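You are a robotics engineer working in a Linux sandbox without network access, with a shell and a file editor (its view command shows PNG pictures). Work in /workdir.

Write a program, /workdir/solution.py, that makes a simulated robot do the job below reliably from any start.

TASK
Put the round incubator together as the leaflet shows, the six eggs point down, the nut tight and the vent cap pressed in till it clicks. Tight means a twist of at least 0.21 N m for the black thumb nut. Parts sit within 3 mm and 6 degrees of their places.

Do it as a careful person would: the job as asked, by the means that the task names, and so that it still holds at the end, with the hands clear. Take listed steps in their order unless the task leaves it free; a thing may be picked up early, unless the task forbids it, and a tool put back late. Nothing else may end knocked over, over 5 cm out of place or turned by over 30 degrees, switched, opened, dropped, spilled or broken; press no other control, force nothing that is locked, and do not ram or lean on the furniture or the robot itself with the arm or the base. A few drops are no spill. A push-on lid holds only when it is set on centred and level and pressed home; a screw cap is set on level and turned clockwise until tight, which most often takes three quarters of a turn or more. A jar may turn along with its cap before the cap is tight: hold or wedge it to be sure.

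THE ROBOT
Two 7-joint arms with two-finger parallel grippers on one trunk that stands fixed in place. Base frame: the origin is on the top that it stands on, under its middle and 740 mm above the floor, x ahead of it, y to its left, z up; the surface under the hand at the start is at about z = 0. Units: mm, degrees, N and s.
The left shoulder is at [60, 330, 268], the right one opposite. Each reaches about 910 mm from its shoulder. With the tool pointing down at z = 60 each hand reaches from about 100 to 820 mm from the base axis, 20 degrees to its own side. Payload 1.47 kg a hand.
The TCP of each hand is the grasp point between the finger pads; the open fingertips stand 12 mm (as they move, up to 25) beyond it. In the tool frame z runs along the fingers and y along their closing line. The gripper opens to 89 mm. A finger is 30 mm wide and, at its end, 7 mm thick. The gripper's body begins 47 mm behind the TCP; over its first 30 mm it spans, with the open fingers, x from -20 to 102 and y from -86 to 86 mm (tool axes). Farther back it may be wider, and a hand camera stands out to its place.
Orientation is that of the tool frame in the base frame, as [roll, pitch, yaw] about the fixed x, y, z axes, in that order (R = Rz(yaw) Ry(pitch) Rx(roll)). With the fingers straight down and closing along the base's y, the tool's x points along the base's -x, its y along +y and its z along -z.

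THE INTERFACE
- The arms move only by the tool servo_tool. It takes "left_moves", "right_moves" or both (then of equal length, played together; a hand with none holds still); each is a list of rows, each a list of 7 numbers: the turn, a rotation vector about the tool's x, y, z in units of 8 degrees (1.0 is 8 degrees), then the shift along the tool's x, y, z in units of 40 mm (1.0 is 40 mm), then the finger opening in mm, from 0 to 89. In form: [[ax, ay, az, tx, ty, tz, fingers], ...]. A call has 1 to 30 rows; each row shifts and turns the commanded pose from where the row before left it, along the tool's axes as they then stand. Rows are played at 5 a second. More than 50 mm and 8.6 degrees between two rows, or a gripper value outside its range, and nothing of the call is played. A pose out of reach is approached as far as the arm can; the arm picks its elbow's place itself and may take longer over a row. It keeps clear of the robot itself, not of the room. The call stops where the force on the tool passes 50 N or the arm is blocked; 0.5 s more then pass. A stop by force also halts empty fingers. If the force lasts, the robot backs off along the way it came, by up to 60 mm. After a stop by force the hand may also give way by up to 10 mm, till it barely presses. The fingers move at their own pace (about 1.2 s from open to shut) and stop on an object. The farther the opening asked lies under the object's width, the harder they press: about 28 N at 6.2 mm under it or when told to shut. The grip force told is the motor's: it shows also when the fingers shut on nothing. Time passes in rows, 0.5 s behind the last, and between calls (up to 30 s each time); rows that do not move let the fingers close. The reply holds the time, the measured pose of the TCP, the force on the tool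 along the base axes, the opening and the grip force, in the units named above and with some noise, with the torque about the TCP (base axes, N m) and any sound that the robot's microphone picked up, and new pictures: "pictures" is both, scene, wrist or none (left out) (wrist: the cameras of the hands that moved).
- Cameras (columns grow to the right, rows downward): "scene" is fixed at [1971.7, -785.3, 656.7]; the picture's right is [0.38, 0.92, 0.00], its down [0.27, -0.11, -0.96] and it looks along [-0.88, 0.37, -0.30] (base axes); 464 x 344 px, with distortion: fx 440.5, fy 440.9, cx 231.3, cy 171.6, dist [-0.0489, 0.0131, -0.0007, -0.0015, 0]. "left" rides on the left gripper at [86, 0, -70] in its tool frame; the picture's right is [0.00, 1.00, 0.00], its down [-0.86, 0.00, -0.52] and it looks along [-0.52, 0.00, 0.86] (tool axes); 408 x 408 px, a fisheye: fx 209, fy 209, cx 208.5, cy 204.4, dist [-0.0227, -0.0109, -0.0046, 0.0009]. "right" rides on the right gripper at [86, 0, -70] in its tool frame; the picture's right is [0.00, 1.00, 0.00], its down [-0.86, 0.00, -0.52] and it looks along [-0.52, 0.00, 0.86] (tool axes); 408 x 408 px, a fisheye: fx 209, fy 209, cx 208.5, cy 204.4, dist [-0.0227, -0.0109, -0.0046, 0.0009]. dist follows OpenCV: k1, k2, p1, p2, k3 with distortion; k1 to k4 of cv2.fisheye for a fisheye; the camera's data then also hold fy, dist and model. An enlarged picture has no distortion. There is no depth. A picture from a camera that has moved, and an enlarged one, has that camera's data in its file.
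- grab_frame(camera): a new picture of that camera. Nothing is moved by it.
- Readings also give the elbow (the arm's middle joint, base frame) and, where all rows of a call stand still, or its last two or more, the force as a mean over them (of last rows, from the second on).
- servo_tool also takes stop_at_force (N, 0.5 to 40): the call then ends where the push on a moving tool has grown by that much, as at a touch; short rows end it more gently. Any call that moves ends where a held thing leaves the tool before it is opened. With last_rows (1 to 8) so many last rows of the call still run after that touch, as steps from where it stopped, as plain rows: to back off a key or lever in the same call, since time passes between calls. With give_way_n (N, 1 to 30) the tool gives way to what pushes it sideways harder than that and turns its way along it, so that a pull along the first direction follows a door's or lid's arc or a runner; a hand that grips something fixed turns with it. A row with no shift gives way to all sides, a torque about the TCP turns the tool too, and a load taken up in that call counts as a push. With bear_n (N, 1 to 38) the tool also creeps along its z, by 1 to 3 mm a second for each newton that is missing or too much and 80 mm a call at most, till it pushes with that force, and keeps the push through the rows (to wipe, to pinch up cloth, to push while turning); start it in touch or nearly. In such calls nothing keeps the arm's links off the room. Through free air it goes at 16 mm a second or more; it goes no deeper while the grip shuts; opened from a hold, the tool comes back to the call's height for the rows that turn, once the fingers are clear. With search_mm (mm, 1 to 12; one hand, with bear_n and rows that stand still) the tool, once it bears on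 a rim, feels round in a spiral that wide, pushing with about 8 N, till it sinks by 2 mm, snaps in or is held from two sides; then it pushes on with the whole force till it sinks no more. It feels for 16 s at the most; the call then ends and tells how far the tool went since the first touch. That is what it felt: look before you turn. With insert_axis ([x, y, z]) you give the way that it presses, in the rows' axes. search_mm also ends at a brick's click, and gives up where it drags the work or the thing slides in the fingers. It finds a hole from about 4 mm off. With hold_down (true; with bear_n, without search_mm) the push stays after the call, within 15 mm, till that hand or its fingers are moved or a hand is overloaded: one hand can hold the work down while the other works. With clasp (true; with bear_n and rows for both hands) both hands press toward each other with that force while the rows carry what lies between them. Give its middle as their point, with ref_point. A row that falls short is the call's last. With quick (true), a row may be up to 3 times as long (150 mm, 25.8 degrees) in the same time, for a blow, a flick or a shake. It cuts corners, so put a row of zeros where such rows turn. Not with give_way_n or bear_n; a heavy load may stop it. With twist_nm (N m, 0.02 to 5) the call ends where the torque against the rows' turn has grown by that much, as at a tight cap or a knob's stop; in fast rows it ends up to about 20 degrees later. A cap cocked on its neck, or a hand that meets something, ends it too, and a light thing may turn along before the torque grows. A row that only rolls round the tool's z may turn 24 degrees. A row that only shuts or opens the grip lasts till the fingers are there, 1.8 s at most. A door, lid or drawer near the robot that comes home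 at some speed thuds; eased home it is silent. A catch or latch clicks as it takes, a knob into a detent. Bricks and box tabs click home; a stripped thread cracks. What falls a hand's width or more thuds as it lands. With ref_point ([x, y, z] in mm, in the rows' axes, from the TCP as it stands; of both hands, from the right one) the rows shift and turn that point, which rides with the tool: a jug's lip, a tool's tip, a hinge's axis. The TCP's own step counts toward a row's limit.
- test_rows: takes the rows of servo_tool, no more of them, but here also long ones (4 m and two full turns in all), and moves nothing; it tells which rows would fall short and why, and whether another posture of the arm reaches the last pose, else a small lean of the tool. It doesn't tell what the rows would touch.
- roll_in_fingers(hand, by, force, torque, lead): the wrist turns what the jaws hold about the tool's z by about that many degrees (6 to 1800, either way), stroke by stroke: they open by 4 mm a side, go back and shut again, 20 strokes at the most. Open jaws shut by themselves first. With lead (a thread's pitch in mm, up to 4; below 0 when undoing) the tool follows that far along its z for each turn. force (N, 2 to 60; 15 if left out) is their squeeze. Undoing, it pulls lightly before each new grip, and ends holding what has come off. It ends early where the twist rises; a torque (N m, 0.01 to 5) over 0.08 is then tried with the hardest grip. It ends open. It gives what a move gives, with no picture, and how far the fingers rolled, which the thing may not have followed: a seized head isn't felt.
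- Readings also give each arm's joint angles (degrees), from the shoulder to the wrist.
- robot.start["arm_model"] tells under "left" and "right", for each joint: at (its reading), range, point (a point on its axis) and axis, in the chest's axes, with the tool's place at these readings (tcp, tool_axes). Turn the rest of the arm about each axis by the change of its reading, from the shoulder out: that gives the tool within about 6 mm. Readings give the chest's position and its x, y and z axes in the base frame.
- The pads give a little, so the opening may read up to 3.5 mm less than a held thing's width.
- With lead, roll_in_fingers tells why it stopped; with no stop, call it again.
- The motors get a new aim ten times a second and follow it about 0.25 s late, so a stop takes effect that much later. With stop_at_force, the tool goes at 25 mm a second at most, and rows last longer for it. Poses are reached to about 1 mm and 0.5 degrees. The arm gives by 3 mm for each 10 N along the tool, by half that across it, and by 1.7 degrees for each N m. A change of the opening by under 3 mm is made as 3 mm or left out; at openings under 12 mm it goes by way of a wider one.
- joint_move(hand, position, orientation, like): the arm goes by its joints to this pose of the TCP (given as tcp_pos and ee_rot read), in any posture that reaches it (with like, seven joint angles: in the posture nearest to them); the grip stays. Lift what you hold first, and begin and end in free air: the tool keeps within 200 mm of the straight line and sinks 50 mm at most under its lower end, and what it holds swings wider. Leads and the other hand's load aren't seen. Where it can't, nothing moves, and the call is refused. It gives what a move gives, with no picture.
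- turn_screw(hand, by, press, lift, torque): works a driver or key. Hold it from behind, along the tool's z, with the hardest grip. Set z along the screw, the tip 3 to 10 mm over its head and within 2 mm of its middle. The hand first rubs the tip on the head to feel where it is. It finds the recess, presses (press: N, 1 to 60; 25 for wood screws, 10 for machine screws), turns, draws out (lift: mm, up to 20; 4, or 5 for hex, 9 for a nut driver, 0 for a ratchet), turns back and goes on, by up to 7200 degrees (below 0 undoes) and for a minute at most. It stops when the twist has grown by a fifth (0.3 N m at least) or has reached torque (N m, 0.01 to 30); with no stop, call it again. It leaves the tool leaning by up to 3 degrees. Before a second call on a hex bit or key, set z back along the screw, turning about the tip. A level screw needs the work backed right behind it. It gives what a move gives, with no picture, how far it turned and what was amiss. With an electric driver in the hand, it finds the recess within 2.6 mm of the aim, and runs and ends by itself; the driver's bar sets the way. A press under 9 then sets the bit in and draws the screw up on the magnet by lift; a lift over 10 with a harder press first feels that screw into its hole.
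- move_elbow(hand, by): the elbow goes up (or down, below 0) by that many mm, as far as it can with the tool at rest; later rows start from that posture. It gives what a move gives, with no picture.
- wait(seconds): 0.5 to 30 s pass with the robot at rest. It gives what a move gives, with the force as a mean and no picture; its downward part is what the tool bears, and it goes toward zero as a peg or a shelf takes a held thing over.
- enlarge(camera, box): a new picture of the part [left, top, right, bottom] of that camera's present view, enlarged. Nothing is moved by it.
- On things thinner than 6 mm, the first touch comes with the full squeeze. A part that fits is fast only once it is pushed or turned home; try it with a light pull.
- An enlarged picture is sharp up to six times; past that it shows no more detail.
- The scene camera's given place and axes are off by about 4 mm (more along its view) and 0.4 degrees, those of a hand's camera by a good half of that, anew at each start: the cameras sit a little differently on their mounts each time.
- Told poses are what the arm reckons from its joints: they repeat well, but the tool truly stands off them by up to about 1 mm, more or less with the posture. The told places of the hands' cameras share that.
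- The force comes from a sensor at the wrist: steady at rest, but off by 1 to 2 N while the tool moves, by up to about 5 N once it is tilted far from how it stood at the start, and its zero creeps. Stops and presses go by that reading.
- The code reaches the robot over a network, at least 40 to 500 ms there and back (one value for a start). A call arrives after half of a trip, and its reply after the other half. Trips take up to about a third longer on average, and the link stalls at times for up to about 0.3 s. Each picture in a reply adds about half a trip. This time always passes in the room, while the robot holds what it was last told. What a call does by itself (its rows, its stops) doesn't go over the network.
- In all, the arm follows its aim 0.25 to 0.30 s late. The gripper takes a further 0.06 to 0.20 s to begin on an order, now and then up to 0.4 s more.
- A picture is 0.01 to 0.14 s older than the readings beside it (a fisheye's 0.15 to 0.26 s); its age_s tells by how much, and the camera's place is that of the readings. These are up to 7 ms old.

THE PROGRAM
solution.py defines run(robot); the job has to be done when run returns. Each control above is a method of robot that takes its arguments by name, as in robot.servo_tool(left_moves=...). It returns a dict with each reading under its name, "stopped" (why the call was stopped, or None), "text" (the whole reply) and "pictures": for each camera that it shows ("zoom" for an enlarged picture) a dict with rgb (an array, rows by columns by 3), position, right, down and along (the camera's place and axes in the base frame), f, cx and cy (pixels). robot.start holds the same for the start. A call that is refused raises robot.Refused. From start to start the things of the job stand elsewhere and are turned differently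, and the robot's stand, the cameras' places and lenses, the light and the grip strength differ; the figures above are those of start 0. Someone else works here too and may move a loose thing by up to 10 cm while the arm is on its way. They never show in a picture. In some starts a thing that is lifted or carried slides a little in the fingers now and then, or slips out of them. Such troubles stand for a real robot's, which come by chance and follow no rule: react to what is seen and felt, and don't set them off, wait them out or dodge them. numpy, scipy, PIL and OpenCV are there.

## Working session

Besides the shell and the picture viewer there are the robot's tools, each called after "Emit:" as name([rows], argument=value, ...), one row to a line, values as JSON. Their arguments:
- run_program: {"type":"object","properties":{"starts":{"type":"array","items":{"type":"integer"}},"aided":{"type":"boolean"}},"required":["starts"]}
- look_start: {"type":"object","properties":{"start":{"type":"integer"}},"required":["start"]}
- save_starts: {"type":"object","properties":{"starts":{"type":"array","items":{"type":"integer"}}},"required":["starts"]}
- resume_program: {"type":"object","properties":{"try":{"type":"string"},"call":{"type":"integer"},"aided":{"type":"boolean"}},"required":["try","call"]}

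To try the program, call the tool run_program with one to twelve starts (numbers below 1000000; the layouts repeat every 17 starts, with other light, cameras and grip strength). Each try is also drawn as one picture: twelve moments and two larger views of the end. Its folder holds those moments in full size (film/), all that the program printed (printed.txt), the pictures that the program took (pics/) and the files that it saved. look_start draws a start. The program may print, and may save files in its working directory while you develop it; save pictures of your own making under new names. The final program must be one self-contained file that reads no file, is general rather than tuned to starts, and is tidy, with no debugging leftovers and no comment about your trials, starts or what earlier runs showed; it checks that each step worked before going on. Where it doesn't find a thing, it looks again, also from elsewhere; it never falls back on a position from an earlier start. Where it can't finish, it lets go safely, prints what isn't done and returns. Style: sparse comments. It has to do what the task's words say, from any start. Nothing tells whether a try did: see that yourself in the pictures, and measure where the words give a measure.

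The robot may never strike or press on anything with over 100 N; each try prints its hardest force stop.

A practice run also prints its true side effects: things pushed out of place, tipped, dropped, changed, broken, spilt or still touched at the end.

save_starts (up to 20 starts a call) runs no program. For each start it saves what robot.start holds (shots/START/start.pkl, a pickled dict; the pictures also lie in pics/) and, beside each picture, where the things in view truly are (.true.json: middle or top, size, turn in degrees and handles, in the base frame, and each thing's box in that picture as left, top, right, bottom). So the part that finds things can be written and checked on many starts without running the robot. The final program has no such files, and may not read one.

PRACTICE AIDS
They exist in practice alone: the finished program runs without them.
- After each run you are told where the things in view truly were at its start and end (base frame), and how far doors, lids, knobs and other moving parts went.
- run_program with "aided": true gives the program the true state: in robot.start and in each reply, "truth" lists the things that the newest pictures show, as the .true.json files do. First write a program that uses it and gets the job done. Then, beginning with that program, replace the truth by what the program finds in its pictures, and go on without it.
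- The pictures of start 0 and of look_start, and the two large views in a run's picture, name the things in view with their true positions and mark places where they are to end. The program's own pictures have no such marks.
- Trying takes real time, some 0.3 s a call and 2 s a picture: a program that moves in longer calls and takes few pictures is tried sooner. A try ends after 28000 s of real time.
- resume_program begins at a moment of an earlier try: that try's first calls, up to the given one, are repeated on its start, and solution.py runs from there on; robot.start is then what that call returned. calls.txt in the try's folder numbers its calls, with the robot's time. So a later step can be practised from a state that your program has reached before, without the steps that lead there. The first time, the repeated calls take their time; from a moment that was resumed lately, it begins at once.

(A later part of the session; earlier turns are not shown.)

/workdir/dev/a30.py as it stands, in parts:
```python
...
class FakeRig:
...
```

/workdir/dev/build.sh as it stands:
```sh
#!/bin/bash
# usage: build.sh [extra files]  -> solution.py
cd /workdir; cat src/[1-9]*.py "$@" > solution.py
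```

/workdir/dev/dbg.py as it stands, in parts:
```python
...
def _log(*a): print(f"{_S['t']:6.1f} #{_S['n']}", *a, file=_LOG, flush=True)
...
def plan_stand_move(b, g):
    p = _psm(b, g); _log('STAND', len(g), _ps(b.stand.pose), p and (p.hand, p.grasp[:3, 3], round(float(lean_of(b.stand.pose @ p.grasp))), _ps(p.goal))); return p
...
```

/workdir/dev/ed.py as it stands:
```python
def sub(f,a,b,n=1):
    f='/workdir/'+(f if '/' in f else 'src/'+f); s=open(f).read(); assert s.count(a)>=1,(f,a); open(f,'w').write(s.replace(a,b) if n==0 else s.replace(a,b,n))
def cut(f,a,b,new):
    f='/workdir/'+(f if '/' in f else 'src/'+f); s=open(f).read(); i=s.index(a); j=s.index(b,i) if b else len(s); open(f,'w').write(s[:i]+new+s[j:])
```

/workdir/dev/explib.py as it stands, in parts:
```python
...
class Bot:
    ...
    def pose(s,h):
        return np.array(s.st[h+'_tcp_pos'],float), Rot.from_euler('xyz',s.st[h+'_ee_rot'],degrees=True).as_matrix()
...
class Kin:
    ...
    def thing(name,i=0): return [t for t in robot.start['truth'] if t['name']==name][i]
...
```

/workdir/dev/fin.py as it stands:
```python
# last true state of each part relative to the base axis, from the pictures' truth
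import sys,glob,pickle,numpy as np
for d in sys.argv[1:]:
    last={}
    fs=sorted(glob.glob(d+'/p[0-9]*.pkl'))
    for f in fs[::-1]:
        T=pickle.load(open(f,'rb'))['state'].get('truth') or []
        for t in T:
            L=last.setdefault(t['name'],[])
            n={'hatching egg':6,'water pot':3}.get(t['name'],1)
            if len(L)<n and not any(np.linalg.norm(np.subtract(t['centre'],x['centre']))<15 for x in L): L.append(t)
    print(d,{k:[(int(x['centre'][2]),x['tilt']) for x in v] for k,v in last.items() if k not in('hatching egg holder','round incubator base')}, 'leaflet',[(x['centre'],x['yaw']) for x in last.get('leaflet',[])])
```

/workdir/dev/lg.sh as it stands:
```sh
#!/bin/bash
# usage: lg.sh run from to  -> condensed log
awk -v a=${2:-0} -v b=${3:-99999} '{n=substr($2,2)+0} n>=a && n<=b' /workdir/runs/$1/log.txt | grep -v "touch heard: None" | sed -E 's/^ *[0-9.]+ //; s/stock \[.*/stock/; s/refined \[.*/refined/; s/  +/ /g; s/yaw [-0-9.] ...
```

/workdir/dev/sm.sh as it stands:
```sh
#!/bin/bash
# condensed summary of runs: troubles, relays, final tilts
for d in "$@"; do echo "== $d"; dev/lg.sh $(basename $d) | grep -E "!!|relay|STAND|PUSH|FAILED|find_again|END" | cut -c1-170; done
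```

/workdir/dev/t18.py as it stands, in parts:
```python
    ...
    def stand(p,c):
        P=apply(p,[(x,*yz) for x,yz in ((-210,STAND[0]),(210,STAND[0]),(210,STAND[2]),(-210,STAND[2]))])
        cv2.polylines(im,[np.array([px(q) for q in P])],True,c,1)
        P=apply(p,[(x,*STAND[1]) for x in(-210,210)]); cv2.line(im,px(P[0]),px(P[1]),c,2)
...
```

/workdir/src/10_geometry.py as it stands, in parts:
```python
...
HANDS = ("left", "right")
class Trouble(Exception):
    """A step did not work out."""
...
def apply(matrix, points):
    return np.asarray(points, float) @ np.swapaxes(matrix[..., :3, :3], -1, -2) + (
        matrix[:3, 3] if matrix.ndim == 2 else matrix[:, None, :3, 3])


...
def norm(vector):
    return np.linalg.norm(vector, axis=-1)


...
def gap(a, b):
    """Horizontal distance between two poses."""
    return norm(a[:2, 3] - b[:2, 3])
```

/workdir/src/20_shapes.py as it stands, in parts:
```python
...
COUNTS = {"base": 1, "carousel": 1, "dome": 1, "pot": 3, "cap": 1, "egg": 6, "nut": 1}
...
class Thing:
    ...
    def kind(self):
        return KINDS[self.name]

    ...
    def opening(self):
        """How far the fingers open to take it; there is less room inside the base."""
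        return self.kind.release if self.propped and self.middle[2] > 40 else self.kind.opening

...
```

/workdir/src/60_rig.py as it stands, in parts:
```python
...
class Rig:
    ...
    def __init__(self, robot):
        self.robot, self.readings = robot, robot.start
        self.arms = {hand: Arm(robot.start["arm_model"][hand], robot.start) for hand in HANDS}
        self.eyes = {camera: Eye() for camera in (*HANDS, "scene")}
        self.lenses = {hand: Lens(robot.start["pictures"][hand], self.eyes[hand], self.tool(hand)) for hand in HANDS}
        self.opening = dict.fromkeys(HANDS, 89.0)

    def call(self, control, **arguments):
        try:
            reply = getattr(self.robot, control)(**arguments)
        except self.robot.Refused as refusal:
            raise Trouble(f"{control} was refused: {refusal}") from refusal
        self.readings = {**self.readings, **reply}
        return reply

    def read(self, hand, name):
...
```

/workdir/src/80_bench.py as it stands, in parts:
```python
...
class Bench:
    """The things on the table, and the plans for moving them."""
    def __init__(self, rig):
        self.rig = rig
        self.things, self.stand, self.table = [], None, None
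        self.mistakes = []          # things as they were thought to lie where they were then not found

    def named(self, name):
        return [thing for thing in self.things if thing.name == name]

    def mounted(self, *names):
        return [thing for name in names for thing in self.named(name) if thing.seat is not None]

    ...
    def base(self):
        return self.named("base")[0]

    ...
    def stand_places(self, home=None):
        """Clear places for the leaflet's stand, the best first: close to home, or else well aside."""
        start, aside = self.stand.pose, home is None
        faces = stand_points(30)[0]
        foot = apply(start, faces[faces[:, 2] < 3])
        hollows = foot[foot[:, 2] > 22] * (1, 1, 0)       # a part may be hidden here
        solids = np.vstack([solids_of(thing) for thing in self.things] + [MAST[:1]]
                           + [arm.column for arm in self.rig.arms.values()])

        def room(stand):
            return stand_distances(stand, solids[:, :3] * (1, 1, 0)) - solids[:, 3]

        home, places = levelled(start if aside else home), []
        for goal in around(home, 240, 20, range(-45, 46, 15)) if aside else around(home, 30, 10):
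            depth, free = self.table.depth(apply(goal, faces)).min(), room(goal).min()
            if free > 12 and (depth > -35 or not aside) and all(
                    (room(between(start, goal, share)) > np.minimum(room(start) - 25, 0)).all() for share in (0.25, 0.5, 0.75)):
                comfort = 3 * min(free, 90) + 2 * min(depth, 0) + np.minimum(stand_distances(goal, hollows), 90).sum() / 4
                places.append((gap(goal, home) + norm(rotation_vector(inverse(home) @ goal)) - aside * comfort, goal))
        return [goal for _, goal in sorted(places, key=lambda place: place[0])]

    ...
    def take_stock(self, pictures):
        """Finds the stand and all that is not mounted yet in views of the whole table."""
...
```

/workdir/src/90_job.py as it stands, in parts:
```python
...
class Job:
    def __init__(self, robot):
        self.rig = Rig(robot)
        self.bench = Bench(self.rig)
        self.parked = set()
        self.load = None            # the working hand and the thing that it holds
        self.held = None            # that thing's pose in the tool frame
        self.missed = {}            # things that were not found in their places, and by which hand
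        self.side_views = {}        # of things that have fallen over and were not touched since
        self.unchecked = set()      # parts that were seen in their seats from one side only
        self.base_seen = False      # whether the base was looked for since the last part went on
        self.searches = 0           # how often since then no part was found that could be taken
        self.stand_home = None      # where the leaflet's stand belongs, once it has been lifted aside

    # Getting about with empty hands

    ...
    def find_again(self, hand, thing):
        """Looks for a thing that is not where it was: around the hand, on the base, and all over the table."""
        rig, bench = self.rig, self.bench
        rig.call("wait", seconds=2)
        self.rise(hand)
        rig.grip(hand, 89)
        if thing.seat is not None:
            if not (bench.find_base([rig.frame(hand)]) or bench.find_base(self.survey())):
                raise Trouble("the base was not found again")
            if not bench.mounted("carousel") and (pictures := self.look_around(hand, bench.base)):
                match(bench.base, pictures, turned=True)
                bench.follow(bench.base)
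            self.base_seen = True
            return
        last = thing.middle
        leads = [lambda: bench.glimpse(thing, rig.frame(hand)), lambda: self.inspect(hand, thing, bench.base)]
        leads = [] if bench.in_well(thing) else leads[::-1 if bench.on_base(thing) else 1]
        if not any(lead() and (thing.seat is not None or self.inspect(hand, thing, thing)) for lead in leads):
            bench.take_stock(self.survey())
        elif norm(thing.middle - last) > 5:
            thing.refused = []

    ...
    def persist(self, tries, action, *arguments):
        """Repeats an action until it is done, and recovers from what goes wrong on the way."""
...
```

Emit:
run_program(starts=[195,197,234,236,228,230], aided=true)

```text
start 195: the program ran to its end; ended at 1438 s after 874 calls; force stops 0; side effects: ri hatch4 broken; picture: runs/067_start195/film.png
truly, at the start (base frame, mm): round incubator base middle [410.0, 20.0, 46.0], turned 86.0 degrees; water pot middle [12.0, -164.0, 13.0], turned 162.0 degrees; water pot middle [231.0, -306.0, 13.0], turned -97.0 degrees; water pot middle [322.0, -151.0, 13.0], turned 56.0 degrees; egg carousel middle [165.0, -74.0, 17.0], turned -2.0 degrees; hatching egg middle [476.0, -328.0, 27.0], turned 84.0 degrees; hatching egg middle [592.0, -292.0, 27.0], turned -116.0 degrees; hatching egg middle [702.0, -244.0, 27.0], turned -74.0 degrees; hatching egg middle [465.0, -152.0, 27.0], turned 20.0 degrees; hatching egg middle [392.0, -158.0, 27.0], turned -15.0 degrees; hatching egg middle [829.0, -134.0, 27.0], turned -122.0 degrees; clear dome middle [662.0, 84.0, 48.0], turned -4.0 degrees; black thumb nut middle [69.0, 196.0, 9.0], turned -127.0 degrees; vent cap middle [43.0, -236.0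, 13.0], turned 63.0 degrees; leaflet middle [452.0, 305.0, 133.0], turned -1.0 degrees; hatching egg holder middle [655.0, -100.0, 13.0], turned 0.0 degrees
truly, at the end (base frame, mm): round incubator base middle [410.0, 20.0, 46.0], turned 85.0 degrees; egg carousel middle [402.0, 21.0, 59.0], turned -35.0 degrees; hatching egg middle [450.0, -12.0, 73.0], turned 94.0 degrees; hatching egg middle [350.0, -4.0, 73.0], turned -120.0 degrees; hatching egg middle [454.0, 46.0, 73.0], turned -33.0 degrees; hatching egg middle [397.0, -37.0, 73.0], turned 30.0 degrees; hatching egg middle [2106.0, -9905.0, -60714.0], turned -5.0 degrees; hatching egg middle [406.0, 78.0, 73.0], turned -35.0 degrees; clear dome middle [662.0, 84.0, 48.0], turned -4.0 degrees; black thumb nut middle [402.0, 21.0, 85.0], turned -133.0 degrees; vent cap middle [43.0, -236.0, 13.0], turned 63.0 degrees; leaflet middle [452.0, 308.0, 133.0], turned -1.0 degrees
the right hand did not get through: stopped in row 9 (right hand): the held thing left the tool; the commanded pose is now the measured one
twist 0.37
the right hand did not get through: stopped in row 12 (right hand): the held thing left the tool; the commanded pose is now the measured one
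the egg is not where it was expected
Not done: put the eggs in; put the dome on; put the cap in; press the cap home

start 197: the program ran to its end; ended at 1068 s after 498 calls; force stops 0; side effects: none; picture: runs/067_start197/film.png
truly, at the start (base frame, mm): round incubator base middle [494.0, 57.0, 46.0], turned -180.0 degrees; water pot middle [585.0, 341.0, 13.0], turned 142.0 degrees; water pot middle [678.0, 211.0, 13.0], turned -119.0 degrees; water pot middle [710.0, 124.0, 13.0], turned 155.0 degrees; egg carousel middle [733.0, -67.0, 17.0], turned 178.0 degrees; hatching egg middle [586.0, 209.0, 27.0], turned -140.0 degrees; hatching egg middle [467.0, -131.0, 27.0], turned 6.0 degrees; hatching egg middle [234.0, 210.0, 27.0], turned 147.0 degrees; hatching egg middle [330.0, 119.0, 31.0], turned -180.0 degrees; hatching egg middle [460.0, 255.0, 27.0], turned -176.0 degrees; hatching egg middle [144.0, 211.0, 27.0], turned -160.0 degrees; clear dome middle [247.0, -89.0, 48.0], turned 180.0 degrees; black thumb nut middle [885.0, 93.0, 9.0], turned 53.0 degrees; vent cap middle [848.0, 216.0, 13.0], turned -41.0 degrees; leaflet middle [464.0, -316.0, 133.0], turned -180.0 degrees; hatching egg holder middle [264.0, 86.0, 13.0], turned -180.0 degrees
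truly, at the end (base frame, mm): round incubator base middle [494.0, 57.0, 46.0], turned 180.0 degrees; egg carousel middle [494.0, 49.0, 59.0], turned -180.0 degrees; hatching egg middle [523.0, -2.0, 73.0], turned -90.0 degrees; hatching egg middle [465.0, -2.0, 73.0], turned 7.0 degrees; hatching egg middle [552.0, 48.0, 73.0], turned 148.0 degrees; hatching egg middle [465.0, 98.0, 73.0], turned -180.0 degrees; hatching egg middle [523.0, 99.0, 73.0], turned -145.0 degrees; hatching egg middle [436.0, 48.0, 73.0], turned 155.0 degrees; clear dome middle [494.0, 47.0, 96.0], turned -179.0 degrees; black thumb nut middle [494.0, 49.0, 85.0], turned 12.0 degrees; vent cap middle [494.0, 47.0, 146.0], turned -55.0 degrees; leaflet middle [464.0, -316.0, 133.0], turned -180.0 degrees
twist 0.35
the left hand did not get through: stopped in row 6 (left hand): the held thing left the tool; the commanded pose is now the measured one
The incubator is put together.

start 234: the program ran to its end; ended at 986 s after 453 calls; force stops 0; side effects: none; picture: runs/067_start234/film.png
truly, at the start (base frame, mm): round incubator base middle [488.0, 37.0, 46.0], turned -178.0 degrees; water pot middle [590.0, -132.0, 13.0], turned 56.0 degrees; water pot middle [725.0, 252.0, 13.0], turned 106.0 degrees; water pot middle [864.0, -9.0, 13.0], turned 85.0 degrees; egg carousel middle [730.0, 61.0, 17.0], turned -172.0 degrees; hatching egg middle [589.0, 260.0, 27.0], turned 60.0 degrees; hatching egg middle [258.0, 73.0, 31.0], turned -178.0 degrees; hatching egg middle [110.0, 105.0, 27.0], turned 54.0 degrees; hatching egg middle [304.0, 232.0, 27.0], turned 57.0 degrees; hatching egg middle [432.0, 262.0, 27.0], turned 56.0 degrees; hatching egg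 middle [274.0, 321.0, 27.0], turned 1.0 degrees; clear dome middle [257.0, -82.0, 48.0], turned 176.0 degrees; black thumb nut middle [745.0, -102.0, 9.0], turned 85.0 degrees; vent cap middle [859.0, 219.0, 13.0], turned -20.0 degrees; leaflet middle [505.0, -313.0, 133.0], turned 179.0 degrees; hatching egg holder middle [257.0, 106.0, 13.0], turned -178.0 degrees
truly, at the end (base frame, mm): round incubator base middle [487.0, 37.0, 46.0], turned -178.0 degrees; egg carousel middle [488.0, 29.0, 59.0], turned -178.0 degrees; hatching egg middle [546.0, 31.0, 73.0], turned 48.0 degrees; hatching egg middle [430.0, 26.0, 73.0], turned -160.0 degrees; hatching egg middle [519.0, -20.0, 73.0], turned 147.0 degrees; hatching egg middle [462.0, -23.0, 73.0], turned 1.0 degrees; hatching egg middle [515.0, 81.0, 73.0], turned 90.0 degrees; hatching egg middle [457.0, 78.0, 73.0], turned 48.0 degrees; clear dome middle [488.0, 29.0, 96.0], turned 179.0 degrees; black thumb nut middle [488.0, 29.0, 85.0], turned 93.0 degrees; vent cap middle [488.0, 29.0, 146.0], turned -32.0 degrees; leaflet middle [505.0, -313.0, 133.0], turned 179.0 degrees
twist 0.38
The incubator is put together.

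start 236: the program ran to its end; ended at 867 s after 498 calls; force stops 0; side effects: none; picture: runs/067_start236/film.png
truly, at the start (base frame, mm): round incubator base middle [466.0, 203.0, 46.0], turned 1.0 degrees; water pot middle [525.0, -12.0, 13.0], turned 52.0 degrees; water pot middle [638.0, 282.0, 13.0], turned -96.0 degrees; water pot middle [871.0, -24.0, 13.0], turned -97.0 degrees; egg carousel middle [676.0, 25.0, 17.0], turned -178.0 degrees; hatching egg middle [311.0, 67.0, 31.0], turned -180.0 degrees; hatching egg middle [415.0, 9.0, 27.0], turned 22.0 degrees; hatching egg middle [99.0, 185.0, 27.0], turned 47.0 degrees; hatching egg middle [245.0, 67.0, 31.0], turned 105.0 degrees; hatching egg middle [314.0, 279.0, 27.0], turned -127.0 degrees; hatching egg middle [228.0, 254.0, 27.0], turned -145.0 degrees; clear dome middle [260.0, -90.0, 48.0], turned -180.0 degrees; black thumb nut middle [730.0, 317.0, 9.0], turned -148.0 degrees; vent cap middle [860.0, 96.0, 13.0], turned -151.0 degrees; leaflet middle [390.0, -307.0, 133.0], turned -178.0 degrees; hatching egg holder middle [245.0, 100.0, 13.0], turned 180.0 degrees
truly, at the end (base frame, mm): round incubator base middle [466.0, 204.0, 46.0], turned 1.0 degrees; egg carousel middle [466.0, 212.0, 59.0], turned -179.0 degrees; hatching egg middle [435.0, 261.0, 73.0], turned 136.0 degrees; hatching egg middle [496.0, 162.0, 73.0], turned 38.0 degrees; hatching egg middle [523.0, 213.0, 73.0], turned 47.0 degrees; hatching egg middle [438.0, 160.0, 73.0], turned 122.0 degrees; hatching egg middle [407.0, 210.0, 73.0], turned -124.0 degrees; hatching egg middle [494.0, 263.0, 73.0], turned -99.0 degrees; clear dome middle [466.0, 212.0, 96.0], turned -134.0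 degrees; black thumb nut middle [465.0, 212.0, 85.0], turned -173.0 degrees; vent cap middle [466.0, 212.0, 146.0], turned -119.0 degrees; leaflet middle [390.0, -307.0, 133.0], turned -178.0 degrees
twist 0.39
The incubator is put together.

start 228: the program ran to its end; ended at 808 s after 443 calls; force stops 0; side effects: none; picture: runs/067_start228/film.png
truly, at the start (base frame, mm): round incubator base middle [380.0, 53.0, 46.0], turned -180.0 degrees; water pot middle [760.0, 37.0, 13.0], turned 32.0 degrees; water pot middle [414.0, 212.0, 13.0], turned -80.0 degrees; water pot middle [553.0, 299.0, 13.0], turned -170.0 degrees; egg carousel middle [614.0, 30.0, 17.0], turned 175.0 degrees; hatching egg middle [339.0, 223.0, 27.0], turned -148.0 degrees; hatching egg middle [145.0, 67.0, 31.0], turned -180.0 degrees; hatching egg middle [442.0, -123.0, 27.0], turned 70.0 degrees; hatching egg middle [499.0, 212.0, 27.0], turned -81.0 degrees; hatching egg middle [226.0, 244.0, 27.0], turned -68.0 degrees; hatching egg middle [62.0, 184.0, 27.0], turned 136.0 degrees; clear dome middle [166.0, -86.0, 48.0], turned 178.0 degrees; black thumb nut middle [741.0, 206.0, 9.0], turned -134.0 degrees; vent cap middle [846.0, 8.0, 13.0], turned -7.0 degrees; leaflet middle [400.0, -331.0, 133.0], turned 180.0 degrees; hatching egg holder middle [145.0, 100.0, 13.0], turned -180.0 degrees
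truly, at the end (base frame, mm): round incubator base middle [380.0, 53.0, 46.0], turned -180.0 degrees; egg carousel middle [380.0, 45.0, 59.0], turned 179.0 degrees; hatching egg middle [352.0, 96.0, 73.0], turned -164.0 degrees; hatching egg middle [323.0, 45.0, 73.0], turned 179.0 degrees; hatching egg middle [351.0, -5.0, 73.0], turned 85.0 degrees; hatching egg middle [438.0, 44.0, 73.0], turned -97.0 degrees; hatching egg middle [410.0, 94.0, 73.0], turned -54.0 degrees; hatching egg middle [408.0, -6.0, 73.0], turned 75.0 degrees; clear dome middle [381.0, 45.0, 96.0], turned 176.0 degrees; black thumb nut middle [380.0, 45.0, 85.0], turned -159.0 degrees; vent cap middle [381.0, 45.0, 146.0], turned -8.0 degrees; leaflet middle [400.0, -331.0, 133.0], turned 180.0 degrees
twist 0.38
The incubator is put together.

start 230: the program ran to its end; ended at 893 s after 448 calls; force stops 0; side effects: none; picture: runs/067_start230/film.png
truly, at the start (base frame, mm): round incubator base middle [420.0, -172.0, 46.0], turned -87.0 degrees; water pot middle [383.0, -4.0, 13.0], turned -175.0 degrees; water pot middle [238.0, -290.0, 13.0], turned 53.0 degrees; water pot middle [22.0, 112.0, 13.0], turned 53.0 degrees; egg carousel middle [200.0, 74.0, 17.0], turned -4.0 degrees; hatching egg middle [386.0, 136.0, 27.0], turned 142.0 degrees; hatching egg middle [525.0, 94.0, 27.0], turned 95.0 degrees; hatching egg middle [509.0, 27.0, 27.0], turned -158.0 degrees; hatching egg middle [584.0, -238.0, 27.0], turned 138.0 degrees; hatching egg middle [829.0, -113.0, 27.0], turned -168.0 degrees; hatching egg middle [707.0, -265.0, 27.0], turned 136.0 degrees; clear dome middle [673.0, 90.0, 48.0], turned 1.0 degrees; black thumb nut middle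 [59.0, -87.0, 9.0], turned 147.0 degrees; vent cap middle [167.0, -159.0, 13.0], turned -96.0 degrees; hatching egg holder middle [655.0, -100.0, 13.0], turned 0.0 degrees; leaflet middle [374.0, 310.0, 133.0], turned 1.0 degrees
truly, at the end (base frame, mm): round incubator base middle [420.0, -173.0, 46.0], turned -87.0 degrees; water pot middle [376.0, -176.0, 27.0], turned 157.0 degrees; water pot middle [456.0, -215.0, 27.0], turned 10.0 degrees; water pot middle [451.0, -126.0, 27.0], turned 177.0 degrees; egg carousel middle [428.0, -172.0, 59.0], turned -27.0 degrees; hatching egg middle [379.0, -204.0, 73.0], turned 144.0 degrees; hatching egg middle [376.0, -145.0, 73.0], turned 67.0 degrees; hatching egg middle [425.0, -114.0, 73.0], turned -156.0 degrees; hatching egg middle [480.0, -199.0, 73.0], turned 140.0 degrees; hatching egg middle [476.0, -140.0, 73.0], turned -151.0 degrees; hatching egg middle [431.0, -230.0, 73.0], turned -177.0 degrees; clear dome middle [428.0, -174.0, 96.0], turned -26.0 degrees; black thumb nut middle [428.0, -172.0, 85.0], turned -13.0 degrees; vent cap middle [428.0, -174.0, 146.0], turned -122.0 degrees; leaflet middle [374.0, 310.0, 133.0], turned 1.0 degrees
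twist 0.38
The incubator is put together.
```

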